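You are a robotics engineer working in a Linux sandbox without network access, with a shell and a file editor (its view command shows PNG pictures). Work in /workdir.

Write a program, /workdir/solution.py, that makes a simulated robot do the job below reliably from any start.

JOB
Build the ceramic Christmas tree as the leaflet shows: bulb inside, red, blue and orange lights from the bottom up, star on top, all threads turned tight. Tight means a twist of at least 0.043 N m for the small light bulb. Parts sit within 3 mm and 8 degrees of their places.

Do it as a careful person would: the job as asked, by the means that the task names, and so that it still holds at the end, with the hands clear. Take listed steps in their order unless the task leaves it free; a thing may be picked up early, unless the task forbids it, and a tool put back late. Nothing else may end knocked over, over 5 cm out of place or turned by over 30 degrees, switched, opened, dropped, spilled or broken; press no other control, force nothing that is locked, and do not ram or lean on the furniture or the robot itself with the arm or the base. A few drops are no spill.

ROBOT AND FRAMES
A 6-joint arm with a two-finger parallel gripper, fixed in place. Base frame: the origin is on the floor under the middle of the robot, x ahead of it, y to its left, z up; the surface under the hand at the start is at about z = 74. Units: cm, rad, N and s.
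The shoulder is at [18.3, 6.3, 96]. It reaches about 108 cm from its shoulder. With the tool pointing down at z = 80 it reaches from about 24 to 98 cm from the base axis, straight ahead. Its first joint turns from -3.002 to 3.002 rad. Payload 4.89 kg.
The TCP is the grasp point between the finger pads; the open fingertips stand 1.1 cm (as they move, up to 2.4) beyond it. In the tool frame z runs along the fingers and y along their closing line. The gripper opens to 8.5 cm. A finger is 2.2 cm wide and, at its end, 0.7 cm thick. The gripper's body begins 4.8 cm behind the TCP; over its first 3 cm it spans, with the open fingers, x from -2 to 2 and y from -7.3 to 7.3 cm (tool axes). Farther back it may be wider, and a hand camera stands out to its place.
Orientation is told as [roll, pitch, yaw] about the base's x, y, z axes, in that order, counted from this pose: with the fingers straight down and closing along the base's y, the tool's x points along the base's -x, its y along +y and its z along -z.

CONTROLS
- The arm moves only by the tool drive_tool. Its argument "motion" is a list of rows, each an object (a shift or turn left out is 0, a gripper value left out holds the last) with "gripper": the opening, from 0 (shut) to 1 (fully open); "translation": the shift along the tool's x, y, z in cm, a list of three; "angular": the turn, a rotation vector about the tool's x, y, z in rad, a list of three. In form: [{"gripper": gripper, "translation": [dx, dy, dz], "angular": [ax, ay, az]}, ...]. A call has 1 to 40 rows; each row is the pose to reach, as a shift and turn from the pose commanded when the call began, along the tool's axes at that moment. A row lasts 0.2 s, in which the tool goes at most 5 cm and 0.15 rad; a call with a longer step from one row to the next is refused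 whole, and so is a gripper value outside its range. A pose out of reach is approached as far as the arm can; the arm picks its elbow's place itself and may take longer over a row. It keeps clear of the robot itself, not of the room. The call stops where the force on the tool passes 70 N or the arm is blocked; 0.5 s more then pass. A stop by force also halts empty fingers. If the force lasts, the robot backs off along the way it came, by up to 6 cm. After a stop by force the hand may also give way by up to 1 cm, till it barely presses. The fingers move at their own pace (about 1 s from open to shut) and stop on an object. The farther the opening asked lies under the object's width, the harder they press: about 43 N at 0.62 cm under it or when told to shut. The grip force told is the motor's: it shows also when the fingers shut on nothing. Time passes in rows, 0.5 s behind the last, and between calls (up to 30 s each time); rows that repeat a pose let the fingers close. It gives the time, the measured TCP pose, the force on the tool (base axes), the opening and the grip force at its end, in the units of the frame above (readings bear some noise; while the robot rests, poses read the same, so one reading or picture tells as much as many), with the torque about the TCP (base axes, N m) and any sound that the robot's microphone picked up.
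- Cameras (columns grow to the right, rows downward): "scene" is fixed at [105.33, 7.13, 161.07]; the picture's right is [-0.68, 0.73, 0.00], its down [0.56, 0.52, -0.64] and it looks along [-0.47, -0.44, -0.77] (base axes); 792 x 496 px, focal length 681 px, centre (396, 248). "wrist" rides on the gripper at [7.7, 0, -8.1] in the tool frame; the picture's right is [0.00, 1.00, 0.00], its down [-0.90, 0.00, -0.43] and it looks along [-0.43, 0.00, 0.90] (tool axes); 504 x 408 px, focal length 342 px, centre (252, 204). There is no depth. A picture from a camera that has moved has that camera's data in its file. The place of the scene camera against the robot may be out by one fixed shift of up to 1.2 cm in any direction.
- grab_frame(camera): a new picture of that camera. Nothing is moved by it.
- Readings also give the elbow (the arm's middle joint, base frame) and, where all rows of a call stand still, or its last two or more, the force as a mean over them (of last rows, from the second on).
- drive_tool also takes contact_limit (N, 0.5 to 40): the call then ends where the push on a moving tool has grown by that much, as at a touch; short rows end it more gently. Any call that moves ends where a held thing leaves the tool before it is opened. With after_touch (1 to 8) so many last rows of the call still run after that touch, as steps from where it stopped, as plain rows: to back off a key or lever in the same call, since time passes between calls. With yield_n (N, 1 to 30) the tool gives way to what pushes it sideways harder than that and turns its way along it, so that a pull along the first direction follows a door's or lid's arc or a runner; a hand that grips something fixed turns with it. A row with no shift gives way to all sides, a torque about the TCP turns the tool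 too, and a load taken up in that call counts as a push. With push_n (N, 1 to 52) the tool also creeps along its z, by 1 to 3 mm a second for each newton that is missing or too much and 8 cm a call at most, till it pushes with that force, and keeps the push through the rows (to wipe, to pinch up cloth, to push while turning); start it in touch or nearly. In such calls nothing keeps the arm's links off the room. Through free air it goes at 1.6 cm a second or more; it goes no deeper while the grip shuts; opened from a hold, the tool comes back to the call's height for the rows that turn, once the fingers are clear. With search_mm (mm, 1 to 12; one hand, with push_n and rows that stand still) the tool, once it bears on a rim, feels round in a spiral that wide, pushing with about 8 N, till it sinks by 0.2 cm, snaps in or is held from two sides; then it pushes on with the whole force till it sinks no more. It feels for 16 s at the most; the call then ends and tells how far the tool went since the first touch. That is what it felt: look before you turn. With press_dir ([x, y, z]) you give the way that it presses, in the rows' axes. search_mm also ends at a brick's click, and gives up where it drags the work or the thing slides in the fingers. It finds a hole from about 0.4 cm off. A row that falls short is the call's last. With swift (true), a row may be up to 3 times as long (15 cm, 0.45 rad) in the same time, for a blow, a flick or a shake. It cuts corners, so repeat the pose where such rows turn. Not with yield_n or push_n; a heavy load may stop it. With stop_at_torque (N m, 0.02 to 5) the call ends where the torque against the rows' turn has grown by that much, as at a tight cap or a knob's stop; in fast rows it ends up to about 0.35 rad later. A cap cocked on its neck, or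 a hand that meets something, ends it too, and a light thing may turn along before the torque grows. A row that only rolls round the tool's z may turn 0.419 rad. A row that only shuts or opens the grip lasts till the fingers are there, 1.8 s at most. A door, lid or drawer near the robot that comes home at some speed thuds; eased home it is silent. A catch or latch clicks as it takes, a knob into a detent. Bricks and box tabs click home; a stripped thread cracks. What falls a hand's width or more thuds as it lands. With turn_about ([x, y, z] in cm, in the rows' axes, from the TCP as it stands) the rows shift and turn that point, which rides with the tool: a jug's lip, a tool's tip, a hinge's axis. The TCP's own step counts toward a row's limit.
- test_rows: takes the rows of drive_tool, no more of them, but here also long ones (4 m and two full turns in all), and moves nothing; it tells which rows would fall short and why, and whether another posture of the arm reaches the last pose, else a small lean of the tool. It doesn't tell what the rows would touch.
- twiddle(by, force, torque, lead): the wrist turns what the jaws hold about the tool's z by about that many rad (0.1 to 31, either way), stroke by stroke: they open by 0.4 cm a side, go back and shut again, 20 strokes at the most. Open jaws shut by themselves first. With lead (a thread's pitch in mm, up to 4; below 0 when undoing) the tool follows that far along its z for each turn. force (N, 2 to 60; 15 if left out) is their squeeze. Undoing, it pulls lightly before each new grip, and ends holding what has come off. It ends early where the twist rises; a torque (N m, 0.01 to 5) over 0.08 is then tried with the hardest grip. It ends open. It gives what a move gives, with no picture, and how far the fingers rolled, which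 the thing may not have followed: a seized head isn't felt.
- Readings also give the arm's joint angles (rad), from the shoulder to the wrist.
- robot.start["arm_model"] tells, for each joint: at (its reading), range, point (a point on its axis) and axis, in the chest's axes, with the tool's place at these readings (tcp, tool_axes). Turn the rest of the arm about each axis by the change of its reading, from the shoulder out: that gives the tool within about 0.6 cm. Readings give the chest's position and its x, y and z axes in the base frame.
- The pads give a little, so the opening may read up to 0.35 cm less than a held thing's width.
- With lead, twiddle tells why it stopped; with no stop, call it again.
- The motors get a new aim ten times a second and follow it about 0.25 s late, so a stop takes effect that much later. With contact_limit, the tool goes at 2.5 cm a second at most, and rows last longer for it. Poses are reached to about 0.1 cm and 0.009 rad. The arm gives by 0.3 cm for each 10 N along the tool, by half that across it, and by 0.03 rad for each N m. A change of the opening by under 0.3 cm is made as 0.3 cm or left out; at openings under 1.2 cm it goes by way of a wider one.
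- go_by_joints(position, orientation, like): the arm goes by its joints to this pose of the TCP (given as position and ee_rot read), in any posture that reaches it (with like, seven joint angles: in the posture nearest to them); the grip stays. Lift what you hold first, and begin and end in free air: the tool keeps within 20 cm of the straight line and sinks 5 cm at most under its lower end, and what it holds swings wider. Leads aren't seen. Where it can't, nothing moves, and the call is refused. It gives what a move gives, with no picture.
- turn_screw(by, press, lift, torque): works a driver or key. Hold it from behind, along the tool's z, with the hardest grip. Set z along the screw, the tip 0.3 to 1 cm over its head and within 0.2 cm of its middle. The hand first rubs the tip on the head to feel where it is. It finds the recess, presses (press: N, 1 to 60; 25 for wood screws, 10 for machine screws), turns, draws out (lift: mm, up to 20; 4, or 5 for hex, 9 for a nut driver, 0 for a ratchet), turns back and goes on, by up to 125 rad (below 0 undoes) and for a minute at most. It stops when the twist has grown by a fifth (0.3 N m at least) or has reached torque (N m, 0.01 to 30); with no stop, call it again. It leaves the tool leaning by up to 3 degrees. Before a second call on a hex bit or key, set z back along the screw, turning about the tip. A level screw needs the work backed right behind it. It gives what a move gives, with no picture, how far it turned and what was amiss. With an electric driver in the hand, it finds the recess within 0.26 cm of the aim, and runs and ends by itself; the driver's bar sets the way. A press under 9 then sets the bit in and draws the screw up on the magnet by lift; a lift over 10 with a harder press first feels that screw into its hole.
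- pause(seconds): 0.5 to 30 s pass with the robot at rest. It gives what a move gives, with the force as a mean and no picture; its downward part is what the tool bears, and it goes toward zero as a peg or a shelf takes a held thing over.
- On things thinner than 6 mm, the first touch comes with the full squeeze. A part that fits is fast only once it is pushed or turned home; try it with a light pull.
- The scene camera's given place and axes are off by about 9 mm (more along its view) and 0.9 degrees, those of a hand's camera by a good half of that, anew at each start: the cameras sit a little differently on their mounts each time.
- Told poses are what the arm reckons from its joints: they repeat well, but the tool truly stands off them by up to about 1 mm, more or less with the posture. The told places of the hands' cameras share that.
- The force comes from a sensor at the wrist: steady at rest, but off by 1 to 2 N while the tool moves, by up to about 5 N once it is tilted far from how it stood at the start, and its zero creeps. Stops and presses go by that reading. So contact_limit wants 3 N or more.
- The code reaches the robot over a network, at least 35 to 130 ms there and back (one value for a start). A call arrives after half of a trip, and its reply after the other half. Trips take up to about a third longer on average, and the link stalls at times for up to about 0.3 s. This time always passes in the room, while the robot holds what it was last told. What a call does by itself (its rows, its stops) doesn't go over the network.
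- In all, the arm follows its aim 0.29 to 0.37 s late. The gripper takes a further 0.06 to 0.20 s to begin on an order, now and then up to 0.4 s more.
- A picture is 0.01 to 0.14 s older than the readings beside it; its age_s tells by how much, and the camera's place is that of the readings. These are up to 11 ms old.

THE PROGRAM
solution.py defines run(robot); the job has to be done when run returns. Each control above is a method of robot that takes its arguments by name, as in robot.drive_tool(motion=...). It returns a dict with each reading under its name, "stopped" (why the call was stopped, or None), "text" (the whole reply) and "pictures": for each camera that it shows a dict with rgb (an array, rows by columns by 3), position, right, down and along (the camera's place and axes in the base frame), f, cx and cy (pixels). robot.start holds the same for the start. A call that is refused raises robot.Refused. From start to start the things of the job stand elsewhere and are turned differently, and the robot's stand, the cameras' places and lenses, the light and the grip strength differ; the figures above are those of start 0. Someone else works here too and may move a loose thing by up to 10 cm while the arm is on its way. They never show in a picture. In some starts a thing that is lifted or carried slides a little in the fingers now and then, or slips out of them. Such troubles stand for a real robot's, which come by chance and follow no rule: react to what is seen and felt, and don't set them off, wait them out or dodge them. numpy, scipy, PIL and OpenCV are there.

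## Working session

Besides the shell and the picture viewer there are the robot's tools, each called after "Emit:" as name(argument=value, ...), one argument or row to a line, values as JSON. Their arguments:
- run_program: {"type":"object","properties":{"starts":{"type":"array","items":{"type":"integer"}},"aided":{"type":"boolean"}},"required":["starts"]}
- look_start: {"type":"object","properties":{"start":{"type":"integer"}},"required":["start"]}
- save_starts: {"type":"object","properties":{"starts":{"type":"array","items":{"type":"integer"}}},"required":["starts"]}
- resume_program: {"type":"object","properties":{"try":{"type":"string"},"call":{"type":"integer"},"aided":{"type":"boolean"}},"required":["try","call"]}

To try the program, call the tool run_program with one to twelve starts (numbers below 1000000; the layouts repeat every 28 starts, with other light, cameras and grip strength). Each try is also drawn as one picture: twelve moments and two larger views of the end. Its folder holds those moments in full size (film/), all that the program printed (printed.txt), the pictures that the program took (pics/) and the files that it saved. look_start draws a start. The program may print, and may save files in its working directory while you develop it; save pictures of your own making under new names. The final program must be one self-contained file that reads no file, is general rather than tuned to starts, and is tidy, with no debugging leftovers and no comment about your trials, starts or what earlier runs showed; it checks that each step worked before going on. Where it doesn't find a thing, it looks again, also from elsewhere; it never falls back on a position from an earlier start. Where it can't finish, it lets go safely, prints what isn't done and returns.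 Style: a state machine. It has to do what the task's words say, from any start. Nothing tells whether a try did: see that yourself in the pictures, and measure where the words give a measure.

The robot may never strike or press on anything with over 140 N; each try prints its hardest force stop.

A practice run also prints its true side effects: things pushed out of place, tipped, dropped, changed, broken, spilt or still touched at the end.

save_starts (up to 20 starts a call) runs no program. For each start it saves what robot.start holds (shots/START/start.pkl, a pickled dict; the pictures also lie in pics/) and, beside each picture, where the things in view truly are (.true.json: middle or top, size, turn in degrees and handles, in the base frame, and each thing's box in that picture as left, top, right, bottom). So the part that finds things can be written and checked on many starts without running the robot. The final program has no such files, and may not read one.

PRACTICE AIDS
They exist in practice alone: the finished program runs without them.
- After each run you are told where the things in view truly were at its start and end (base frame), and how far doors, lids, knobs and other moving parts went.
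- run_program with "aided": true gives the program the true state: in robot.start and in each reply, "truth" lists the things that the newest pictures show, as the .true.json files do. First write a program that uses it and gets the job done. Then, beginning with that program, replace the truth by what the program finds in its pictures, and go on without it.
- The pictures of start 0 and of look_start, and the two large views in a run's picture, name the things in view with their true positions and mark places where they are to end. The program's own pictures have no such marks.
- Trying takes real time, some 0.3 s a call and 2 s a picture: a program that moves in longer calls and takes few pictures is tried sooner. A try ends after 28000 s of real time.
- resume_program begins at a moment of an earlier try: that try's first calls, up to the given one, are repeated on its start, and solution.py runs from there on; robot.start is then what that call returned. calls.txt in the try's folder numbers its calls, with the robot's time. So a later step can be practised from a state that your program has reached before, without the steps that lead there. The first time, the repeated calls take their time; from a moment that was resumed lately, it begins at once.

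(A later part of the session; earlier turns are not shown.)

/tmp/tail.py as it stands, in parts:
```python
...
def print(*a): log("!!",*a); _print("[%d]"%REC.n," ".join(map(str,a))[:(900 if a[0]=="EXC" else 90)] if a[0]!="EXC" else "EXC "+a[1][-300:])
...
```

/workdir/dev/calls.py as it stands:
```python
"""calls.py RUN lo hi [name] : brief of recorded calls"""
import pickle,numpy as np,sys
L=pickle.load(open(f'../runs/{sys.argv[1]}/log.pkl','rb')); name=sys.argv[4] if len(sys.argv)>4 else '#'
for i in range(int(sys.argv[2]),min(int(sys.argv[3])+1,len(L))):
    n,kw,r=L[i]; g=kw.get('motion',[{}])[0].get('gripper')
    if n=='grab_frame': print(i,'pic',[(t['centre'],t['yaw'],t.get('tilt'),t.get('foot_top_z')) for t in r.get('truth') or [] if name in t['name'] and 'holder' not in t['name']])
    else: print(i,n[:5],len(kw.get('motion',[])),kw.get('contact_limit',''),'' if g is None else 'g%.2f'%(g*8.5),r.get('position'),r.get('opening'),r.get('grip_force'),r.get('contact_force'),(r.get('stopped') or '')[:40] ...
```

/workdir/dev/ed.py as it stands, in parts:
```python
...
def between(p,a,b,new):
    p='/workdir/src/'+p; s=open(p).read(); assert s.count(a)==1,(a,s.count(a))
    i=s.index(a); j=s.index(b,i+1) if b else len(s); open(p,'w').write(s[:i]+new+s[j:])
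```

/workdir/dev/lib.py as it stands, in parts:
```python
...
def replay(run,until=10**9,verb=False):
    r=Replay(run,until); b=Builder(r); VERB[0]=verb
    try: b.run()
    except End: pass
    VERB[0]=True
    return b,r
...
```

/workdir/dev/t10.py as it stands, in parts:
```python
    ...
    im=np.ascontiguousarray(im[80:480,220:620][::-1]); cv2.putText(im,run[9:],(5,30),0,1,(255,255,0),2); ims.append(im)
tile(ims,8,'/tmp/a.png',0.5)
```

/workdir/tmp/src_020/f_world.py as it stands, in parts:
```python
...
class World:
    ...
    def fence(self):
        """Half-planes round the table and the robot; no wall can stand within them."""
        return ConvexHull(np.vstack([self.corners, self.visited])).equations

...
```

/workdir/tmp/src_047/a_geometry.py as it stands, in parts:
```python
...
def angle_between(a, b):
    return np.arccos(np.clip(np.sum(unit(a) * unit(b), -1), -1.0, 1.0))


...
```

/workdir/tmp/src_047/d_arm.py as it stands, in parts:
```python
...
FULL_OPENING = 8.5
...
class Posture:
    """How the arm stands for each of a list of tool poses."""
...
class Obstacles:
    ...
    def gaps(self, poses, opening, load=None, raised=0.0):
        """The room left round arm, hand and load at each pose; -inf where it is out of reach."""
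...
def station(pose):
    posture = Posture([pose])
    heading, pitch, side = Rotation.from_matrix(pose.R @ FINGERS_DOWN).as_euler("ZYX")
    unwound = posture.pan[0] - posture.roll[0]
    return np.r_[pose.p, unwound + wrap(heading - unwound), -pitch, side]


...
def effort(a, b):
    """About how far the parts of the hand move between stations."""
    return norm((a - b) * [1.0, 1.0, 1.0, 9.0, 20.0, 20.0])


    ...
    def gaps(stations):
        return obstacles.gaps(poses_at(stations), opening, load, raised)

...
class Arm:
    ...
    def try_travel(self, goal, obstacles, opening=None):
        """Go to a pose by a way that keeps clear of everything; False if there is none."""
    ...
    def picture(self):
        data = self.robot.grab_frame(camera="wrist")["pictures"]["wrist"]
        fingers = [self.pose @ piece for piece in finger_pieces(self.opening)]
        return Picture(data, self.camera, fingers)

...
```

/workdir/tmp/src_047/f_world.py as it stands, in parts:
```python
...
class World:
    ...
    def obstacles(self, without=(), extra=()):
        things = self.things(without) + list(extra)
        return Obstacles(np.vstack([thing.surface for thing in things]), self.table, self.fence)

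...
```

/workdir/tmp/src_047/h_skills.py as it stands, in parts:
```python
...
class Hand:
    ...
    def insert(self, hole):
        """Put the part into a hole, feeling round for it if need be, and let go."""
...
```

```bash
cd /workdir/dev; cat lib.py; grep -n "!!" ../runs/045_start216/log.txt; cat ../runs/047_start300/printed.txt; ls ../runs/047_start300 | head; du -sh ../runs; df -h /workdir | tail -1
```

```text
"""exec the parts into this namespace"""
import glob,sys,pickle,json,time
for _f in sorted(glob.glob('/workdir/src/[a-z]_*.py')):
    exec(compile(open(_f).read(),_f,'exec'))
np.set_printoptions(precision=2,suppress=True,linewidth=170)
def tile(ims,cols,out,scale=1):
    ims=[cv2.resize(i,None,fx=scale,fy=scale,interpolation=cv2.INTER_AREA if scale<1 else cv2.INTER_CUBIC) for i in ims]
    h=max(i.shape[0] for i in ims); w=max(i.shape[1] for i in ims)
    o=np.zeros((-(-len(ims)//cols)*h,cols*w,3),np.uint8)
    for k,i in enumerate(ims): o[k//cols*h:k//cols*h+i.shape[0],k%cols*w:k%cols*w+i.shape[1]]=i
    cv2.imwrite(out,o[:,:,::-1])
def unslim(rep):
    rep=dict(rep)
    if rep.get('pictures'): rep['pictures']={k:{**v,'rgb':cv2.imdecode(v['rgb'],1)} for k,v in rep['pictures'].items()}
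    return rep
def load(run):
    """returns camera, scene pictures, wrist pictures (with .truth .hand .call), truth of start"""
    log=pickle.load(open(f'/workdir/runs/{run}/log.pkl','rb')); cam,sc=Camera(),Camera(); S,W=[],[]; T={}
    for n,(name,kw,rep) in enumerate(log):
        if 'position' in rep: pose=Pose(rep['position'],Rotation.from_euler('xyz',rep['ee_rot']).as_matrix()@FINGERS_DOWN); op=float(np.clip(rep['opening'],0,8.5))
        for t in rep.get('truth',[]): T[(t['name'],tuple(np.round(t['centre'])))]=t
        if name=='grab_frame':
            rep=unslim(rep)
            if 'scene' in rep['pictures']: S.append(Picture(rep['pictures']['scene'],sc))
            else:
                P=Picture(rep['pictures']['wrist'],cam,[pose@p for p in finger_pieces(op)]); P.hand=pose; P.call=n; P.truth=rep.get('truth'); W.append(P)
    sc.balance(S[:1]); cam.balance(W[:8])
    return cam,S,W,list(T.values())
def draw(P,things,im=None,col=(255,0,255)):
    im=P.rgb.copy() if im is None else im
    for th in things:
        if th.kind.outline:
            for _,px,_,_ in contour(P,th.kind.outline,th.pose):
                for u in px: cv2.circle(im,tuple(np.round(u).astype(int)),0,col,1)
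    return im
VERB=[True]
class End(BaseException): pass
class Replay:
    """feeds recorded replies; raises End at call `until`"""
    class Refused(Exception): pass
    def __init__(s,run,until=10**9):
        s.log=pickle.load(open(f'/workdir/runs/{run}/log.pkl','rb')); s.n=0; s.until=min(until,len(s.log)-1); s.start=unslim(s.log[0][2]); s.warned=False
    def __getattr__(s,name):
        def call(**kw):
            if s.n>=s.until: s.next=(name,kw); raise End
            s.n+=1; nm,k,rep=s.log[s.n]
            if nm!=name: print('DIVERGED',s.n,nm,name); raise End
            if nm=='drive_tool' and not s.warned and (len(k['motion'])!=len(kw['motion']) or np.abs(np.array(k['motion'][-1].get('translation',0))-kw['motion'][-1].get('translation',0)).max()>0.3):
                print('differs at',s.n); s.warned=True
            return unslim(rep)
        return call
    def truth(s,upto=None):
        T={}
        for n,(name,kw,rep) in enumerate(s.log[:upto or s.n+1]):
            for t in rep.get('truth') or []: T[(t['name'],tuple(np.round(np.array(t['centre'])/2)))]=t
        return list(T.values())
def log(*a):
    if VERB[0]: print('   log:',*a)
def replay(run,until=10**9,verb=False):
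    r=Replay(run,until); b=Builder(r); VERB[0]=verb
    try: b.run()
    except End: pass
    VERB[0]=True
    return b,r
def surveyed(run):
    r=Replay(run); b=Builder(r); b.scout.survey(); return b,r
def stored_world(run):
    d=pickle.load(open(f'/workdir/tmp/world_{run}.pkl','rb')); K={k.name:k for k in SMALL_KINDS+[LEAFLET,BOARD,FOOT,TREE,BLOCK]}
    w=World(); w.table,w.corners,w.stand,w.fitted=d['table'],d['corners'],d['stand'],d['fitted']; w.draw_fence(1.0)
    T=[Thing(K[n],Pose(p,R)) for n,p,R in d['things']]; w.leaflet,w.board,w.foot,w.tree,w.bulb=T[:5]; w.blocks=[t for t in T if t.kind is BLOCK]; w.loose=[t for t in T[5:] if t.kind is not BLOCK]; w.bulb_tight=True
    return w
56:[287] !! fit_light: no free way to a place to look from
117:[589] !! The tree is built.
fit_light: no free way to a place to look from
The tree is built.
calls.txt
film
film.png
pics
printed.txt
solution.py
7.7G	../runs
/dev/vda        252G   11G   71G  13% /
```

```bash
cd /workdir/dev; sed -i "s#for _f in sorted(glob.glob('/workdir/src/\[a-z\]_\*.py')):#import os\nfor _f in sorted(glob.glob(os.environ.get('SRC','/workdir/src')+'/[a-z]_*.py')):#" lib.py; head -6 lib.py; python calls.py 045_start216 280 290; cat > /tmp/q.py <<'EOF'
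import sys; sys.path.insert(0,'/workdir/dev')
from lib import *
import lib
orig=lib.find_path
def spy(start,goal,obstacles,opening,load=None):
    p=orig(start,goal,obstacles,opening,load)
    if p is None:
        print('NONE',station(start),station(goal),obstacles.gaps([start,goal],opening,load),Posture([start,goal]).spare,Posture([start,goal]).roll)
        pickle.dump((station(start),station(goal),obstacles.points.data,obstacles.floor,obstacles.fence.__dict__,opening),open('/tmp/none.pkl','wb'))
    return p
lib.find_path=spy
b,r=lib.replay('045_start216',289)
EOF
SRC=/workdir/tmp/src_044 python /tmp/q.py
```

```text
"""exec the parts into this namespace"""
import glob,sys,pickle,json,time
import os
for _f in sorted(glob.glob(os.environ.get('SRC','/workdir/src')+'/[a-z]_*.py')):
    exec(compile(open(_f).read(),_f,'exec'))
np.set_printoptions(precision=2,suppress=True,linewidth=170)
280 drive 3   [67.37, -44.31, 85.48] 1.28 21.5 [-0.1, 0.2, -0.1] 
281 drive 17 4.0  [67.36, -44.32, 83.73] 1.28 21.5 [-0.2, -0.3, 0.9] stopped in row 15: the force on the tool
282 drive 2  g2.28 [67.36, -44.32, 83.72] 2.23 0.0 [-0.1, -0.5, 0.5] 
283 drive 6   [67.37, -44.3, 87.05] 2.23 0.0 [-0.2, -0.7, -0.5] 
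284 pic []
285 drive 18   [51.28, -63.25, 84.49] 2.23 0.1 [0.2, -0.1, -0.4] 
286 drive 2  g8.50 [51.28, -63.25, 84.49] 8.53 0.1 [0.1, 0.3, 0.0] 
287 pic []
288 drive 9   [51.31, -63.19, 108.98] 8.53 0.1 [-0.3, 0.3, -0.1] 
289 pic []
290 drive 11   [44.53, -61.53, 114.47] 8.53 0.1 [-0.7, 0.5, 0.4] 
NONE [ 67.37 -44.3   87.05  -2.09   0.25  -0.  ] [ 52.4  -63.86  84.27  -1.39   0.22   0.  ] [1.11 3.  ] [15.37 17.09] [1.36 0.29]
fit_light: no free way to a place to look from
```

```bash
cd /workdir/dev; python - <<'EOF'
from ed import *
between('f_world.py',"        novelty, chosen = np.full(len(options), variety), []\n","        if len(pictures) < max(count - 1, 2):",
'''        novelty, pictures = np.full(len(options), variety), []
        for _ in range(3):      # a place to which no way leads is replaced by another
            chosen = []
            for _ in range(count - len(pictures)):
                last = stations[chosen[-1]] if chosen else station(arm.pose)
                chosen.append(np.argmax(novelty - drawback - 0.003 * effort(stations, last)))
                turn = np.abs(stations[:, 3] - stations[chosen[-1], 3]) if count > 4 else 0.0
                novelty = np.minimum(novelty, angle_between(sights, sights[chosen[-1]]) + turn / 4)
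                drawback[chosen[-1]] = np.inf
            while chosen:
                chosen.sort(key=lambda index: -effort(stations[index], station(arm.pose)))
                if arm.try_travel(options[chosen.pop()], obstacles, FULL_OPENING):
                    pictures.append(arm.picture())
''')
EOF
python - <<'EOF'
import sys
sys.argv=['x']
from lib import *
b,r=replay('046_start205',120)
print(r.n)
EOF
cd ..; python dev/build.py; python dev/lint.py
```

```text
place_tree: the arm stopped: stopped in row 8: the held thing left the tool; the commanded pose is now the measured one
120
2610 lines
undefined set()
```

Emit:
run_program(
  starts=[301,302,303,304,305,306,307,308,309,310,311,312],
)

```text
start 301: the program ran to its end; ended at 1320 s after 619 calls; force stops 0; side effects: none; picture: runs/048_start301/film.png
truly, at the start (base frame, cm): ceramic tree foot middle [60.8, -53.6, 76.8], turned -82.0 degrees; ceramic tree middle [90.5, -48.9, 83.9], turned -175.0 degrees; red peg light middle [40.4, -28.7, 75.9], turned -6.0 degrees; red peg light middle [37.8, -32.1, 75.9], turned 46.0 degrees; red peg light middle [54.9, -34.2, 75.9], turned 63.0 degrees; red peg light middle [33.5, -27.4, 75.9], turned -56.0 degrees; blue peg light middle [71.4, -29.9, 75.9], turned -6.0 degrees; blue peg light middle [62.6, -42.3, 75.9], turned -34.0 degrees; blue peg light middle [48.6, -76.3, 75.9], turned 115.0 degrees; blue peg light middle [72.3, -40.6, 75.9], turned -8.0 degrees; orange peg light middle [22.8, -47.0, 75.9], turned -102.0 degrees; orange peg light middle [54.6, -41.6, 75.9], turned -175.0 degrees; orange peg light middle [75.8, -51.1, 75.9], turned 116.0 degrees; orange peg light middle [61.2, -36.3, 75.9], turned 21.0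 degrees; tree star middle [46.2, -56.8, 78.1], turned -175.0 degrees; small light bulb middle [48.8, -30.7, 75.1], turned 148.0 degrees
truly, at the end (base frame, cm): ceramic tree foot middle [60.8, -53.6, 76.8], turned -85.0 degrees; ceramic tree middle [60.9, -53.7, 87.5], turned 151.0 degrees; red peg light middle [53.7, -49.6, 81.9], turned 21.0 degrees; red peg light middle [56.8, -60.9, 81.9], turned 168.0 degrees; red peg light middle [65.1, -46.5, 81.9], turned -12.0 degrees; red peg light middle [68.2, -57.8, 81.9], turned -158.0 degrees; blue peg light middle [54.7, -53.0, 86.9], turned 20.0 degrees; blue peg light middle [60.2, -60.0, 86.9], turned 73.0 degrees; blue peg light middle [61.7, -47.5, 86.9], turned 87.0 degrees; blue peg light middle [67.2, -54.5, 86.9], turned -150.0 degrees; orange peg light middle [59.8, -49.5, 91.5], turned -28.0 degrees; orange peg light middle [65.2, -52.6, 91.5], turned 77.0 degrees; orange peg light middle [56.7, -54.9, 91.5], turned -179.0 degrees; orange peg light middle [62.1, -57.9, 91.5], turned -172.0 degrees; tree star middle [61.0, -53.7, 99.6], turned 151.0 degrees; star holder middle [46.2, -56.8, 75.0], turned -175.0 degrees
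fit_star: a light is missing from the tree
The tree is built.

start 302: the program ran to its end; ended at 1245 s after 564 calls; force stops 0; side effects: none; picture: runs/048_start302/film.png
truly, at the start (base frame, cm): ceramic tree foot middle [62.7, -44.1, 76.8], turned 114.0 degrees; ceramic tree middle [87.5, -57.6, 83.9], turned -178.0 degrees; red peg light middle [27.8, -62.2, 75.9], turned 103.0 degrees; red peg light middle [68.8, -60.2, 75.9], turned 163.0 degrees; red peg light middle [53.1, -58.4, 75.9], turned 36.0 degrees; red peg light middle [49.9, -66.2, 75.9], turned 77.0 degrees; blue peg light middle [43.6, -39.0, 75.9], turned -36.0 degrees; blue peg light middle [28.8, -82.3, 75.9], turned -83.0 degrees; blue peg light middle [74.8, -56.5, 75.9], turned 82.0 degrees; blue peg light middle [43.7, -52.4, 75.9], turned 74.0 degrees; orange peg light middle [18.1, -52.3, 75.9], turned -166.0 degrees; orange peg light middle [33.2, -40.3, 75.9], turned 4.0 degrees; orange peg light middle [45.0, -69.1, 75.9], turned 55.0 degrees; orange peg light middle [44.8, -43.4, 75.9], turned 117.0 degrees; tree star middle [35.3, -68.7, 78.1], turned -177.0 degrees; small light bulb middle [58.7, -60.5, 75.1], turned 153.0 degrees
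truly, at the end (base frame, cm): ceramic tree middle [62.9, -44.0, 87.5], turned 150.0 degrees; red peg light middle [70.1, -48.2, 81.9], turned 174.0 degrees; red peg light middle [58.7, -51.2, 81.9], turned -114.0 degrees; red peg light middle [67.0, -36.8, 81.9], turned -7.0 degrees; red peg light middle [55.7, -39.9, 81.9], turned 114.0 degrees; blue peg light middle [62.0, -50.3, 86.9], turned 103.0 degrees; blue peg light middle [56.7, -43.2, 86.9], turned -12.0 degrees; blue peg light middle [63.7, -37.8, 86.9], turned -50.0 degrees; blue peg light middle [69.1, -44.9, 86.9], turned -34.0 degrees; orange peg light middle [58.6, -45.2, 91.5], turned -60.0 degrees; orange peg light middle [64.0, -48.2, 91.5], turned 177.0 degrees; orange peg light middle [67.1, -42.9, 91.5], turned -43.0 degrees; orange peg light middle [61.7, -39.8, 91.5], turned 98.0 degrees; tree star middle [62.9, -44.0, 99.6], turned 150.0 degrees
insert_bulb: the fingers did not close on the bulb
fit_light: the arm stopped: stopped in row 6: the held thing left the tool; the commanded pose is now the measured one
The tree is built.

start 303: the program ran to its end; ended at 1092 s after 481 calls; force stops 0; side effects: none; picture: runs/048_start303/film.png
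truly, at the start (base frame, cm): ceramic tree foot middle [71.4, -52.9, 76.8], turned 165.0 degrees; ceramic tree middle [95.1, -50.9, 83.9], turned -159.0 degrees; red peg light middle [29.7, -51.6, 75.9], turned -77.0 degrees; red peg light middle [47.6, -79.1, 75.9], turned 33.0 degrees; red peg light middle [61.1, -37.4, 75.9], turned -133.0 degrees; red peg light middle [35.4, -31.8, 75.9], turned -13.0 degrees; blue peg light middle [75.9, -41.5, 75.9], turned 118.0 degrees; blue peg light middle [34.2, -52.4, 75.9], turned 177.0 degrees; blue peg light middle [56.3, -76.7, 75.9], turned 39.0 degrees; blue peg light middle [64.0, -68.2, 75.9], turned -127.0 degrees; orange peg light middle [31.8, -39.4, 75.9], turned 170.0 degrees; orange peg light middle [82.2, -68.3, 75.9], turned -179.0 degrees; orange peg light middle [69.9, -36.9, 75.9], turned 116.0 degrees; orange peg light middle [49.8, -58.0, 75.9], turned 92.0 degrees; tree star middle [51.0, -64.7, 78.1], turned -174.0 degrees; small light bulb middle [70.2, -69.5, 75.1], turned 13.0 degrees
truly, at the end (base frame, cm): ceramic tree foot middle [70.7, -44.0, 76.8], turned 160.0 degrees; ceramic tree middle [70.8, -44.1, 87.5], turned 165.0 degrees; red peg light middle [72.9, -36.1, 81.9], turned -25.0 degrees; red peg light middle [68.7, -52.2, 81.9], turned 171.0 degrees; red peg light middle [62.7, -42.0, 81.9], turned -103.0 degrees; red peg light middle [78.8, -46.2, 81.9], turned -146.0 degrees; blue peg light middle [71.7, -50.3, 86.9], turned -145.0 degrees; blue peg light middle [70.0, -37.9, 86.9], turned -108.0 degrees; blue peg light middle [64.5, -45.0, 86.9], turned 103.0 degrees; blue peg light middle [77.0, -43.2, 86.9], turned 116.0 degrees; orange peg light middle [66.9, -46.3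, 91.5], turned -36.0 degrees; orange peg light middle [68.5, -40.2, 91.5], turned 141.0 degrees; orange peg light middle [73.0, -47.9, 91.5], turned -79.0 degrees; orange peg light middle [74.5, -41.9, 91.5], turned 32.0 degrees; tree star middle [70.7, -44.1, 99.6], turned 165.0 degrees; peg light holder middle [46.5, -48.5, 75.0], turned -180.0 degrees
The tree is built.

start 304: the program ran to its end; ended at 1045 s after 497 calls; force stops 0; side effects: none; picture: runs/048_start304/film.png
truly, at the start (base frame, cm): ceramic tree foot middle [67.6, -42.4, 76.8], turned 92.0 degrees; ceramic tree middle [75.8, -64.5, 83.9], turned -96.0 degrees; red peg light middle [33.7, -39.0, 75.9], turned -4.0 degrees; red peg light middle [34.5, -87.8, 75.9], turned 162.0 degrees; red peg light middle [45.5, -42.4, 75.9], turned -31.0 degrees; red peg light middle [56.5, -49.1, 75.9], turned 15.0 degrees; blue peg light middle [16.5, -41.4, 75.9], turned 77.0 degrees; blue peg light middle [60.0, -57.0, 75.9], turned 38.0 degrees; blue peg light middle [43.4, -61.9, 75.9], turned 166.0 degrees; blue peg light middle [18.9, -50.6, 75.9], turned 163.0 degrees; orange peg light middle [15.6, -58.9, 75.9], turned 145.0 degrees; orange peg light middle [31.9, -81.8, 75.9], turned 18.0 degrees; orange peg light middle [39.9, -39.3, 75.9], turned -4.0 degrees; orange peg light middle [44.4, -50.2, 75.9], turned -160.0 degrees; tree star middle [38.7, -70.7, 78.1], turned 178.0 degrees; small light bulb middle [14.5, -71.6, 75.1], turned -24.0 degrees
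truly, at the end (base frame, cm): ceramic tree foot middle [67.5, -42.3, 76.8], turned 89.0 degrees; ceramic tree middle [67.6, -42.4, 87.5], turned -119.0 degrees; red peg light middle [63.6, -49.6, 81.9], turned 124.0 degrees; red peg light middle [60.3, -38.3, 81.9], turned -149.0 degrees; red peg light middle [71.7, -35.2, 81.9], turned -94.0 degrees; red peg light middle [74.8, -46.5, 81.9], turned -149.0 degrees; blue peg light middle [73.8, -43.2, 86.9], turned -21.0 degrees; blue peg light middle [66.9, -48.6, 86.9], turned -171.0 degrees; blue peg light middle [68.3, -36.2, 86.9], turned 136.0 degrees; blue peg light middle [61.4, -41.7, 86.9], turned -113.0 degrees; orange peg light middle [63.4, -43.6, 91.5], turned -91.0 degrees; orange peg light middle [68.8, -46.6, 91.5], turned -156.0 degrees; orange peg light middle [71.8, -41.3, 91.5], turned -79.0 degrees; orange peg light middle [66.4, -38.2, 91.5], turned -168.0 degrees; tree star middle [67.6, -42.4, 99.6], turned 150.0 degrees
The tree is built.

start 305: the program ran to its end; ended at 1056 s after 472 calls; force stops 0; side effects: none; picture: runs/048_start305/film.png
truly, at the start (base frame, cm): ceramic tree foot middle [58.7, -14.4, 76.8], turned 3.0 degrees; ceramic tree middle [57.8, 13.7, 83.9], turned 112.0 degrees; red peg light middle [57.8, -25.3, 75.9], turned -76.0 degrees; red peg light middle [61.0, -29.2, 75.9], turned 4.0 degrees; red peg light middle [54.9, -32.0, 75.9], turned 179.0 degrees; red peg light middle [47.3, -15.3, 75.9], turned 158.0 degrees; blue peg light middle [38.1, -49.4, 75.9], turned 6.0 degrees; blue peg light middle [39.7, -18.8, 75.9], turned -113.0 degrees; blue peg light middle [69.6, -28.6, 75.9], turned 136.0 degrees; blue peg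 light middle [75.3, -19.0, 75.9], turned -81.0 degrees; orange peg light middle [75.5, -29.4, 75.9], turned 24.0 degrees; orange peg light middle [36.9, -35.9, 75.9], turned -135.0 degrees; orange peg light middle [52.2, -56.4, 75.9], turned -86.0 degrees; orange peg light middle [68.9, -32.9, 75.9], turned 175.0 degrees; tree star middle [67.0, -39.8, 78.1], turned -95.0 degrees; small light bulb middle [77.0, -47.8, 75.1], turned 65.0 degrees
truly, at the end (base frame, cm): ceramic tree foot middle [58.6, -14.3, 76.8], turned -6.0 degrees; ceramic tree middle [58.7, -14.4, 87.5], turned 75.0 degrees; red peg light middle [66.6, -16.6, 81.9], turned 173.0 degrees; red peg light middle [50.6, -12.3, 81.9], turned -150.0 degrees; red peg light middle [56.4, -22.4, 81.9], turned -20.0 degrees; blue peg light middle [52.4, -15.2, 86.9], turned 82.0 degrees; blue peg light middle [59.5, -20.7, 86.9], turned 97.0 degrees; blue peg light middle [64.9, -13.5, 86.9], turned -141.0 degrees; orange peg light middle [56.5, -10.6, 91.5], turned -3.0 degrees; orange peg light middle [62.4, -12.2, 91.5], turned 142.0 degrees; orange peg light middle [60.9, -18.2, 91.5], turned 89.0 degrees; orange peg light middle [54.9, -16.6, 91.5], turned -110.0 degrees; tree star middle [58.6, -14.4, 99.6], turned -16.0 degrees; tree leaflet middle [90.5, -14.6, 87.3], turned -86.0 degrees; star holder middle [67.0, -39.8, 75.0], turned -95.0 degrees
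The tree is built.

start 306: the program ran to its end; ended at 1104 s after 496 calls; force stops 0; side effects: none; picture: runs/048_start306/film.png
truly, at the start (base frame, cm): ceramic tree foot middle [77.6, -45.7, 76.8], turned -87.0 degrees; ceramic tree middle [102.5, -46.0, 83.9], turned 123.0 degrees; red peg light middle [29.1, -38.3, 75.9], turned 177.0 degrees; red peg light middle [70.2, -57.8, 75.9], turned 176.0 degrees; red peg light middle [41.7, -64.7, 75.9], turned -88.0 degrees; red peg light middle [71.6, -26.8, 75.9], turned -159.0 degrees; blue peg light middle [64.0, -45.5, 75.9], turned -129.0 degrees; blue peg light middle [51.1, -60.1, 75.9], turned 132.0 degrees; blue peg light middle [79.7, -30.6, 75.9], turned -124.0 degrees; blue peg light middle [67.3, -36.4, 75.9], turned 118.0 degrees; orange peg light middle [51.7, -52.6, 75.9], turned -120.0 degrees; orange peg light middle [59.4, -42.8, 75.9], turned -60.0 degrees; orange peg light middle [53.0, -40.3, 76.8], turned -165.0 degrees; orange peg light middle [80.3, -61.7, 75.9], turned -8.0 degrees; tree star middle [58.5, -59.4, 78.1], turned 153.0 degrees; small light bulb middle [58.1, -28.4, 75.1], turned 147.0 degrees
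truly, at the end (base frame, cm): ceramic tree foot middle [72.8, -40.6, 76.8], turned -91.0 degrees; ceramic tree middle [72.8, -40.6, 87.5], turned 76.0 degrees; red peg light middle [70.7, -48.7, 81.9], turned 39.0 degrees; red peg light middle [74.9, -32.5, 81.9], turned 126.0 degrees; red peg light middle [80.9, -42.7, 81.9], turned 140.0 degrees; red peg light middle [64.7, -38.5, 81.9], turned -140.0 degrees; blue peg light middle [73.7, -46.8, 86.9], turned 16.0 degrees; blue peg light middle [66.6, -41.5, 86.9], turned -152.0 degrees; blue peg light middle [71.9, -34.3, 86.9], turned -104.0 degrees; blue peg light middle [79.0, -39.7, 86.9], turned -33.0 degrees; orange peg light middle [76.6, -38.3, 91.5], turned 147.0 degrees; orange peg light middle [75.0, -44.4, 91.5], turned 95.0 degrees; orange peg light middle [69.0, -42.8, 91.5], turned 178.0 degrees; orange peg light middle [70.6, -36.8, 91.5], turned -22.0 degrees; tree star middle [72.8, -40.6, 99.6], turned 165.0 degrees; star holder middle [58.5, -59.4, 75.0], turned 153.0 degrees
The tree is built.

start 307: the program ran to its end; ended at 1235 s after 535 calls; force stops 0; side effects: none; picture: runs/048_start307/film.png
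truly, at the start (base frame, cm): ceramic tree foot middle [62.6, -56.7, 76.8], turned -177.0 degrees; ceramic tree middle [87.9, -54.3, 83.9], turned -28.0 degrees; red peg light middle [51.5, -60.1, 75.9], turned -1.0 degrees; red peg light middle [40.1, -75.2, 75.9], turned -87.0 degrees; red peg light middle [49.7, -56.7, 75.9], turned 95.0 degrees; red peg light middle [20.0, -50.1, 75.9], turned 117.0 degrees; blue peg light middle [24.6, -64.3, 75.9], turned -32.0 degrees; blue peg light middle [44.0, -39.1, 75.9], turned -20.0 degrees; blue peg light middle [58.7, -46.5, 75.9], turned -178.0 degrees; blue peg light middle [63.9, -43.4, 75.9], turned 133.0 degrees; orange peg light middle [22.9, -75.7, 75.9], turned 20.0 degrees; orange peg light middle [50.8, -51.7, 75.9], turned -127.0 degrees; orange peg light middle [35.0, -44.4, 75.9], turned -55.0 degrees; orange peg light middle [20.6, -58.7, 75.9], turned -85.0 degrees; tree star middle [42.1, -67.7, 78.1], turned 168.0 degrees; small light bulb middle [41.1, -80.3, 75.1], turned 36.0 degrees
truly, at the end (base frame, cm): ceramic tree foot middle [62.3, -53.6, 76.8], turned 178.0 degrees; ceramic tree middle [62.3, -53.7, 87.5], turned -30.0 degrees; red peg light middle [66.5, -46.5, 81.9], turned -99.0 degrees; red peg light middle [69.5, -57.9, 81.9], turned 122.0 degrees; red peg light middle [55.1, -49.6, 81.9], turned 110.0 degrees; red peg light middle [58.1, -61.0, 81.9], turned -71.0 degrees; blue peg light middle [63.1, -47.5, 86.9], turned -40.0 degrees; blue peg light middle [56.1, -52.9, 86.9], turned 29.0 degrees; blue peg light middle [61.5, -60.0, 86.9], turned -93.0 degrees; orange peg light middle [58.0, -54.9, 91.5], turned 124.0 degrees; orange peg light middle [61.1, -49.5, 91.5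], turned 124.0 degrees; orange peg light middle [66.5, -52.6, 91.5], turned -151.0 degrees; orange peg light middle [63.5, -58.0, 91.5], turned 144.0 degrees; tree star middle [62.3, -53.7, 99.6], turned 150.0 degrees; star holder middle [42.1, -67.7, 75.0], turned 168.0 degrees; peg light holder middle [36.5, -53.5, 75.0], turned -180.0 degrees
move_foot: the arm stopped: stopped in row 5: the held thing left the tool; the commanded pose is now the measured one
The tree is built.

start 308: the program ran to its end; ended at 1195 s after 552 calls; force stops 0; side effects: none; picture: runs/048_start308/film.png
truly, at the start (base frame, cm): ceramic tree foot middle [69.6, -47.3, 76.8], turned -9.0 degrees; ceramic tree middle [96.2, -47.3, 83.9], turned -98.0 degrees; red peg light middle [56.9, -44.7, 75.9], turned 164.0 degrees; red peg light middle [36.2, -28.6, 75.9], turned -101.0 degrees; red peg light middle [60.5, -36.3, 75.9], turned -114.0 degrees; red peg light middle [30.1, -35.2, 75.9], turned 123.0 degrees; blue peg light middle [22.7, -54.2, 75.9], turned -46.0 degrees; blue peg light middle [30.3, -41.9, 74.6], turned 94.0 degrees; blue peg light middle [73.4, -34.0, 75.9], turned -81.0 degrees; blue peg light middle [55.7, -38.1, 75.9], turned -120.0 degrees; orange peg light middle [57.8, -55.0, 75.9], turned -64.0 degrees; orange peg light middle [29.0, -54.2, 75.9], turned -81.0 degrees; orange peg light middle [59.8, -66.5, 75.9], turned 69.0 degrees; orange peg light middle [47.8, -64.8, 75.9], turned 112.0 degrees; tree star middle [50.9, -56.9, 78.1], turned 167.0 degrees; small light bulb middle [35.6, -66.9, 75.1], turned -138.0 degrees
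truly, at the end (base frame, cm): ceramic tree foot middle [71.7, -42.6, 76.8], turned -10.0 degrees; ceramic tree middle [71.7, -42.6, 87.5], turned -105.0 degrees; red peg light middle [73.9, -34.6, 81.9], turned 116.0 degrees; red peg light middle [79.7, -44.8, 81.9], turned 126.0 degrees; red peg light middle [69.5, -50.7, 81.9], turned -11.0 degrees; red peg light middle [63.7, -40.4, 81.9], turned -150.0 degrees; blue peg light middle [65.5, -43.4, 86.9], turned 108.0 degrees; blue peg light middle [77.9, -41.8, 86.9], turned -19.0 degrees; blue peg light middle [72.4, -48.9, 86.9], turned 27.0 degrees; blue peg light middle [70.9, -36.3, 86.9], turned -157.0 degrees; orange peg light middle [67.9, -44.8, 91.5], turned 45.0 degrees; orange peg light middle [73.8, -46.4, 91.5], turned 118.0 degrees; orange peg light middle [75.6, -40.4, 91.5], turned -24.0 degrees; orange peg light middle [69.6, -38.8, 91.5], turned 120.0 degrees; tree star middle [71.7, -42.6, 99.6], turned 165.0 degrees; star holder middle [50.9, -56.9, 75.0], turned 167.0 degrees
The tree is built.

start 309: the program ran to its end; ended at 1550 s after 739 calls; force stops 0; side effects: none; picture: runs/048_start309/film.png
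truly, at the start (base frame, cm): ceramic tree foot middle [64.9, -60.7, 76.8], turned -173.0 degrees; ceramic tree middle [89.8, -62.8, 83.9], turned -72.0 degrees; red peg light middle [61.0, -40.0, 75.9], turned 145.0 degrees; red peg light middle [63.9, -72.9, 75.9], turned 39.0 degrees; red peg light middle [44.5, -66.8, 75.9], turned 138.0 degrees; red peg light middle [51.7, -50.7, 75.9], turned 157.0 degrees; blue peg light middle [53.4, -43.4, 75.9], turned -40.0 degrees; blue peg light middle [66.7, -47.3, 75.9], turned 162.0 degrees; blue peg light middle [49.5, -66.4, 75.9], turned -131.0 degrees; blue peg light middle [53.0, -60.8, 75.9], turned 65.0 degrees; orange peg light middle [57.7, -46.5, 75.9], turned 10.0 degrees; orange peg light middle [57.7, -49.9, 75.9], turned -41.0 degrees; orange peg light middle [61.9, -47.8, 75.9], turned -153.0 degrees; orange peg light middle [46.4, -62.1, 75.9], turned -112.0 degrees; tree star middle [46.2, -75.2, 78.1], turned 154.0 degrees; small light bulb middle [58.9, -73.8, 75.1], turned 134.0 degrees
truly, at the end (base frame, cm): ceramic tree foot middle [64.7, -51.6, 76.8], turned -166.0 degrees; ceramic tree middle [64.5, -51.7, 87.5], turned -120.0 degrees; red peg light middle [71.6, -55.8, 81.9], turned -26.0 degrees; red peg light middle [57.3, -47.5, 81.9], turned 65.0 degrees; red peg light middle [68.6, -44.5, 81.9], turned 85.0 degrees; red peg light middle [60.4, -58.8, 81.9], turned -98.0 degrees; blue peg light middle [58.3, -50.8, 86.9], turned 8.0 degrees; blue peg light middle [63.7, -57.9, 86.9], turned -59.0 degrees; blue peg light middle [65.3, -45.5, 86.9], turned -161.0 degrees; blue peg light middle [70.7, -52.5, 86.9], turned -67.0 degrees; orange peg light middle [68.7, -50.5, 91.5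], turned -112.0 degrees; orange peg light middle [65.6, -55.9, 91.5], turned -175.0 degrees; orange peg light middle [60.2, -52.8, 91.5], turned -90.0 degrees; orange peg light middle [63.4, -47.5, 91.5], turned -130.0 degrees; tree star middle [64.5, -51.7, 99.6], turned 146.0 degrees; peg light holder middle [36.6, -53.5, 75.0], turned -180.0 degrees
fit_light: the arm stopped: stopped in row 5: the held thing left the tool; the commanded pose is now the measured one
The tree is built.

start 310: the program ran to its end; ended at 973 s after 461 calls; force stops 0; side effects: none; picture: runs/048_start310/film.png
truly, at the start (base frame, cm): ceramic tree foot middle [67.4, -51.9, 76.8], turned 24.0 degrees; ceramic tree middle [94.4, -48.7, 83.9], turned 167.0 degrees; red peg light middle [55.8, -36.0, 75.9], turned -8.0 degrees; red peg light middle [63.6, -34.9, 75.9], turned 44.0 degrees; red peg light middle [47.0, -51.0, 76.7], turned -146.0 degrees; red peg light middle [36.3, -29.9, 75.9], turned -142.0 degrees; blue peg light middle [29.4, -57.0, 75.9], turned -166.0 degrees; blue peg light middle [56.8, -65.1, 75.9], turned -16.0 degrees; blue peg light middle [80.6, -47.5, 75.9], turned 61.0 degrees; blue peg light middle [28.1, -45.9, 75.9], turned 169.0 degrees; orange peg light middle [44.9, -60.5, 75.9], turned 113.0 degrees; orange peg light middle [25.3, -40.0, 75.9], turned -27.0 degrees; orange peg light middle [30.0, -27.3, 75.9], turned 107.0 degrees; orange peg light middle [61.9, -27.2, 75.9], turned -148.0 degrees; tree star middle [51.2, -60.1, 78.1], turned -176.0 degrees; small light bulb middle [47.4, -29.4, 75.1], turned 145.0 degrees
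truly, at the end (base frame, cm): ceramic tree foot middle [62.7, -49.9, 76.8], turned 22.0 degrees; ceramic tree middle [62.8, -50.0, 87.5], turned 150.0 degrees; red peg light middle [67.0, -42.8, 81.9], turned -83.0 degrees; red peg light middle [55.6, -45.7, 81.9], turned 58.0 degrees; red peg light middle [69.9, -54.2, 81.9], turned 48.0 degrees; red peg light middle [58.6, -57.1, 81.9], turned 7.0 degrees; blue peg light middle [56.6, -49.1, 86.9], turned -61.0 degrees; blue peg light middle [69.0, -50.8, 86.9], turned -147.0 degrees; blue peg light middle [61.9, -56.2, 86.9], turned -93.0 degrees; blue peg light middle [63.6, -43.7, 86.9], turned 172.0 degrees; orange peg light middle [67.1, -48.9, 91.5], turned 4.0 degrees; orange peg light middle [63.9, -54.2, 91.5], turned -103.0 degrees; orange peg light middle [61.7, -45.7, 91.5], turned 178.0 degrees; orange peg light middle [58.5, -51.0, 91.5], turned -99.0 degrees; tree star middle [62.7, -49.9, 99.6], turned 149.0 degrees; star holder middle [51.2, -60.1, 75.0], turned -176.0 degrees
The tree is built.

start 311: the program ran to its end; ended at 1272 s after 570 calls; force stops 0; side effects: none; picture: runs/048_start311/film.png
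truly, at the start (base frame, cm): ceramic tree foot middle [67.1, -50.8, 76.8], turned 88.0 degrees; ceramic tree middle [95.7, -55.1, 83.9], turned 40.0 degrees; red peg light middle [56.9, -45.2, 75.9], turned -150.0 degrees; red peg light middle [36.6, -39.2, 75.9], turned 17.0 degrees; red peg light middle [54.5, -53.7, 75.9], turned -8.0 degrees; red peg light middle [36.4, -34.2, 75.9], turned -53.0 degrees; blue peg light middle [70.0, -37.2, 75.9], turned -168.0 degrees; blue peg light middle [46.8, -64.2, 75.9], turned -58.0 degrees; blue peg light middle [52.7, -40.6, 75.9], turned -172.0 degrees; blue peg light middle [20.8, -52.6, 75.9], turned -120.0 degrees; orange peg light middle [31.0, -35.0, 75.9], turned -33.0 degrees; orange peg light middle [52.5, -61.2, 75.9], turned 152.0 degrees; orange peg light middle [55.0, -71.7, 75.9], turned 133.0 degrees; orange peg light middle [42.0, -60.7, 75.9], turned -80.0 degrees; tree star middle [43.4, -72.4, 78.1], turned 176.0 degrees; small light bulb middle [62.3, -65.2, 75.1], turned 111.0 degrees
truly, at the end (base frame, cm): ceramic tree middle [62.3, -50.0, 87.5], turned 60.0 degrees; red peg light middle [69.4, -54.2, 81.9], turned 39.0 degrees; red peg light middle [66.4, -42.8, 81.9], turned -35.0 degrees; red peg light middle [58.1, -57.2, 81.9], turned 92.0 degrees; red peg light middle [55.1, -45.9, 81.9], turned -15.0 degrees; blue peg light middle [61.4, -56.3, 86.9], turned -40.0 degrees; blue peg light middle [63.1, -43.8, 86.9], turned -87.0 degrees; blue peg light middle [68.5, -50.8, 86.9], turned 57.0 degrees; blue peg light middle [56.0, -49.2, 86.9], turned -14.0 degrees; orange peg light middle [66.5, -48.8, 91.5], turned -130.0 degrees; orange peg light middle [61.1, -45.7, 91.5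], turned 111.0 degrees; orange peg light middle [63.4, -54.3, 91.5], turned -55.0 degrees; orange peg light middle [58.0, -51.2, 91.5], turned 3.0 degrees; tree star middle [62.3, -50.0, 99.6], turned 150.0 degrees; peg light holder middle [36.5, -48.5, 75.0], turned -180.0 degrees; star holder middle [43.4, -72.4, 75.0], turned 176.0 degrees
move_foot: the arm stopped: stopped in row 6: the held thing left the tool; the commanded pose is now the measured one
The tree is built.

start 312: the program ran to its end; ended at 1036 s after 489 calls; force stops 0; side effects: none; picture: runs/048_start312/film.png
truly, at the start (base frame, cm): ceramic tree foot middle [67.8, -63.8, 76.8], turned 87.0 degrees; ceramic tree middle [94.1, -59.1, 83.9], turned 29.0 degrees; red peg light middle [45.7, -39.4, 75.9], turned 71.0 degrees; red peg light middle [48.9, -73.1, 75.9], turned -25.0 degrees; red peg light middle [53.9, -38.9, 75.9], turned -9.0 degrees; red peg light middle [51.9, -64.8, 75.9], turned -162.0 degrees; blue peg light middle [28.4, -78.4, 75.9], turned 12.0 degrees; blue peg light middle [45.4, -70.5, 75.9], turned 138.0 degrees; blue peg light middle [56.5, -72.8, 75.9], turned 86.0 degrees; orange peg light middle [61.2, -50.9, 75.9], turned 68.0 degrees; orange peg light middle [69.7, -46.2, 75.9], turned -1.0 degrees; orange peg light middle [57.5, -37.2, 75.9], turned 77.0 degrees; orange peg light middle [30.7, -62.8, 75.9], turned 10.0 degrees; tree star middle [39.9, -67.8, 78.1], turned 180.0 degrees; small light bulb middle [52.5, -49.5, 75.1], turned -100.0 degrees; peg light holder middle [36.5, -53.5, 75.0], turned 180.0 degrees
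truly, at the end (base frame, cm): ceramic tree foot middle [62.3, -53.8, 76.8], turned 91.0 degrees; ceramic tree middle [62.4, -53.9, 87.5], turned -30.0 degrees; red peg light middle [55.1, -49.8, 81.9], turned 98.0 degrees; red peg light middle [66.4, -46.7, 81.9], turned -72.0 degrees; red peg light middle [69.6, -58.0, 81.9], turned 27.0 degrees; blue peg light middle [68.6, -54.6, 86.9], turned -97.0 degrees; blue peg light middle [56.1, -53.1, 86.9], turned 86.0 degrees; blue peg light middle [63.1, -47.6, 86.9], turned 56.0 degrees; orange peg light middle [63.5, -58.1, 91.5], turned -145.0 degrees; orange peg light middle [66.5, -52.7, 91.5], turned -121.0 degrees; orange peg light middle [58.1, -55.1, 91.5], turned 137.0 degrees; orange peg light middle [61.2, -49.7, 91.5], turned 26.0 degrees; tree star middle [62.3, -53.9, 99.6], turned 151.0 degrees; peg light holder middle [36.5, -53.5, 75.0], turned -180.0 degrees; tree leaflet middle [60.4, -87.7, 87.3], turned -175.0 degrees; star holder middle [39.9, -67.8, 75.0], turned 180.0 degrees
The tree is built.
```

```bash
cd /workdir; cp -r src tmp/src_048; cp solution.py tmp/solution_048.py
for s in 305 307 312; do ls runs/048_start$s/pics | tail -12 | tr '\n' ' '; echo; done
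cat > dev/lastpics.py <<'EOF'
"""lastpics.py RUN... : the last wrist pictures (final check of the tree) -> /tmp/a.png"""
import sys,glob,cv2,numpy as np
rows=[]
for run in sys.argv[1:]:
    f=sorted(glob.glob(f'/workdir/runs/{run}/pics/*wrist.png'))[-6:-2]
    ims=[cv2.resize(cv2.imread(x),None,fx=0.8,fy=0.8,interpolation=cv2.INTER_AREA) for x in f]
    cv2.putText(ims[0],run,(5,20),0,0.6,(0,255,255),2)
    rows.append(np.hstack(ims))
cv2.imwrite('/tmp/a.png',np.vstack(rows))
EOF
python dev/lastpics.py 048_start305 048_start307 048_start312
```

```text
514_wrist.json 514_wrist.png 516_wrist.json 516_wrist.png 519_wrist.json 519_wrist.png 521_wrist.json 521_wrist.png 523_wrist.json 523_wrist.png 525_wrist.json 525_wrist.png 
577_wrist.json 577_wrist.png 579_wrist.json 579_wrist.png 582_wrist.json 582_wrist.png 584_wrist.json 584_wrist.png 586_wrist.json 586_wrist.png 588_wrist.json 588_wrist.png 
532_wrist.json 532_wrist.png 534_wrist.json 534_wrist.png 537_wrist.json 537_wrist.png 539_wrist.json 539_wrist.png 541_wrist.json 541_wrist.png 543_wrist.json 543_wrist.png 
```

View /tmp/a.png

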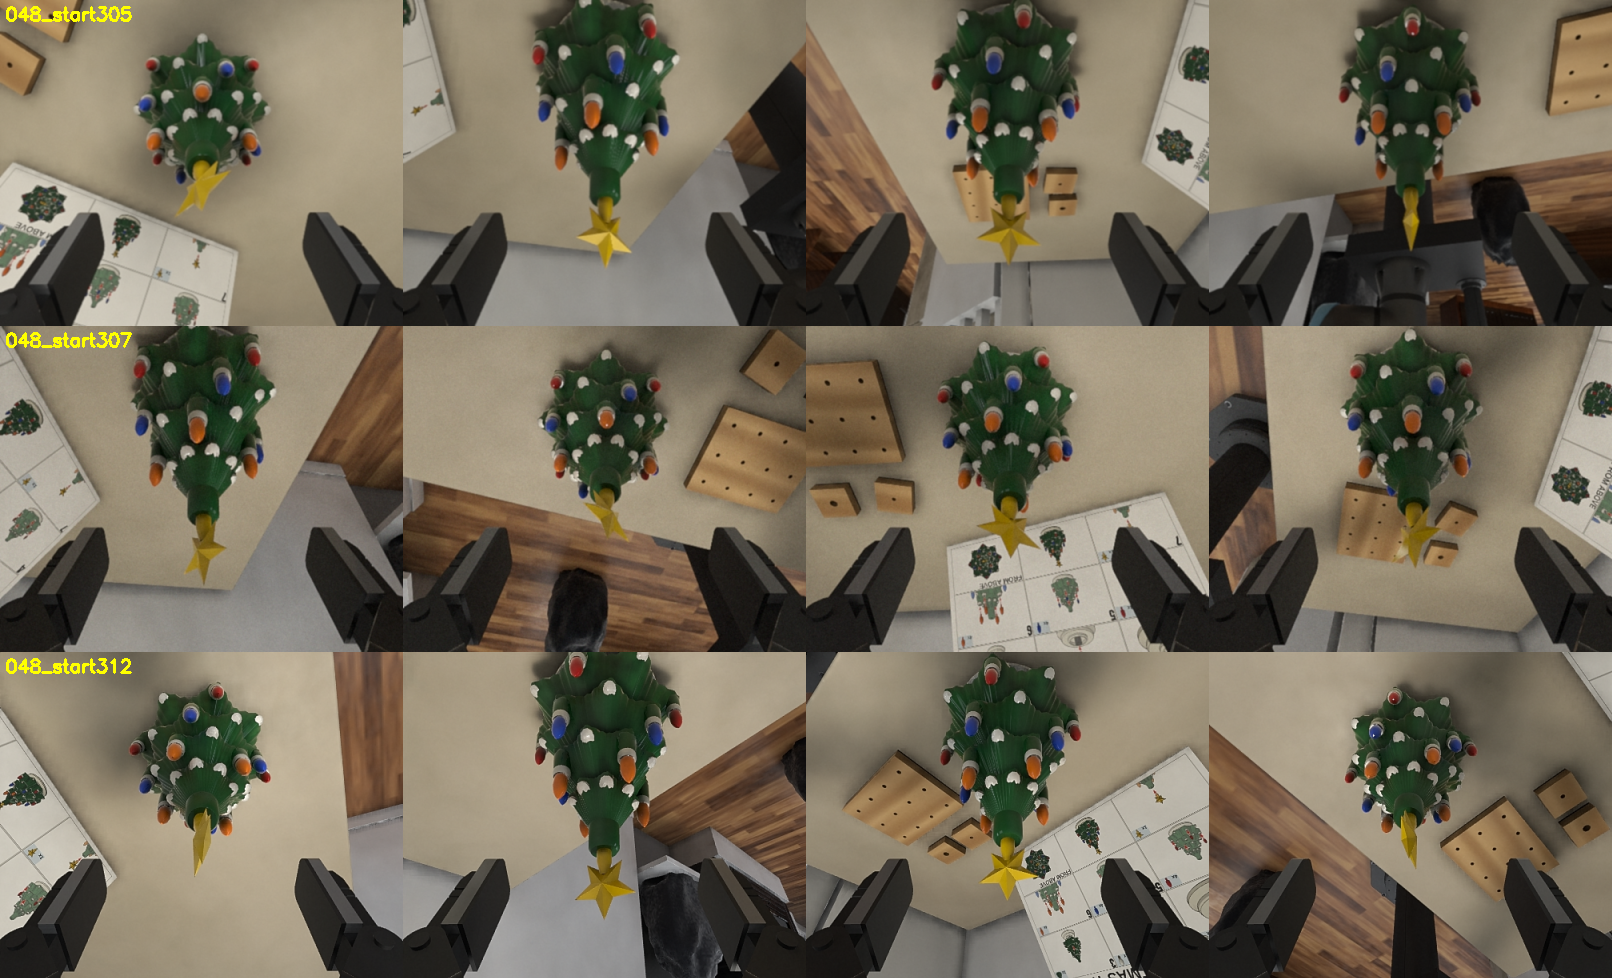

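```bash
cd /workdir; head -5 runs/048_start301/calls.txt | cut -c1-200; grep -n "scene" runs/048_start301/calls.txt | cut -c1-120; ls runs/048_start301/pics | grep scene.png; echo; ls runs/048_start302/pics | grep scene.png; grep -n "scene" runs/048_start302/calls.txt | cut -c1-120; sed -n 60,80p runs/048_start302/calls.txt | cut -c1-200
```

```text
1 0.1 s grab_frame
2 2.5 s drive_tool
3 2.5 s grab_frame
4 5.9 s drive_tool
5 5.9 s grab_frame
000_scene.png
001_scene.png
003_scene.png
463_scene.png

000_scene.png
001_scene.png
003_scene.png
088_scene.png
395_scene.png
60 125.6 s drive_tool
61 128.4 s drive_tool
62 128.5 s grab_frame
63 130.1 s drive_tool
64 133.2 s drive_tool
65 134.5 s drive_tool
66 135.9 s drive_tool
67 137.2 s drive_tool
68 140.0 s drive_tool
69 140.1 s grab_frame
70 142.8 s drive_tool
71 144.9 s drive_tool
72 145.0 s grab_frame
73 150.7 s drive_tool
74 150.8 s grab_frame
75 154.9 s drive_tool
76 155.0 s grab_frame
77 158.3 s drive_tool
78 158.4 s grab_frame
79 161.9 s drive_tool
80 162.0 s grab_frame
```

```bash
cd /workdir; cat > dev/pp.py <<'EOF'
"""pp.py RUN lo hi [scale] [cols] : program's pictures lo..hi of a run folder -> /tmp/a.png"""
import sys,glob,cv2,numpy as np,os
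run,lo,hi=sys.argv[1],int(sys.argv[2]),int(sys.argv[3]); s=float(sys.argv[4]) if len(sys.argv)>4 else 0.7; cols=int(sys.argv[5]) if len(sys.argv)>5 else 4
ims=[]
for f in sorted(glob.glob(f'/workdir/runs/{run}/pics/*.png')):
    n=int(os.path.basename(f).split('_')[0])
    if lo<=n<=hi:
        im=cv2.imread(f); im=cv2.resize(im,(int(504*s),int(408*s)),interpolation=cv2.INTER_AREA); cv2.putText(im,str(n),(5,20),0,0.6,(0,255,255),2); ims.append(im)
while len(ims)%cols: ims.append(ims[0]*0)
cv2.imwrite('/tmp/a.png',np.vstack([np.hstack(ims[i:i+cols]) for i in range(0,len(ims),cols)]))
EOF
python dev/pp.py 048_start301 440 463 0.75; cp /tmp/a.png /tmp/b.png; python dev/pp.py 048_start302 68 88 0.75; cat runs/048_start301/printed.txt
```

```text
fit_star: a light is missing from the tree
The tree is built.
```

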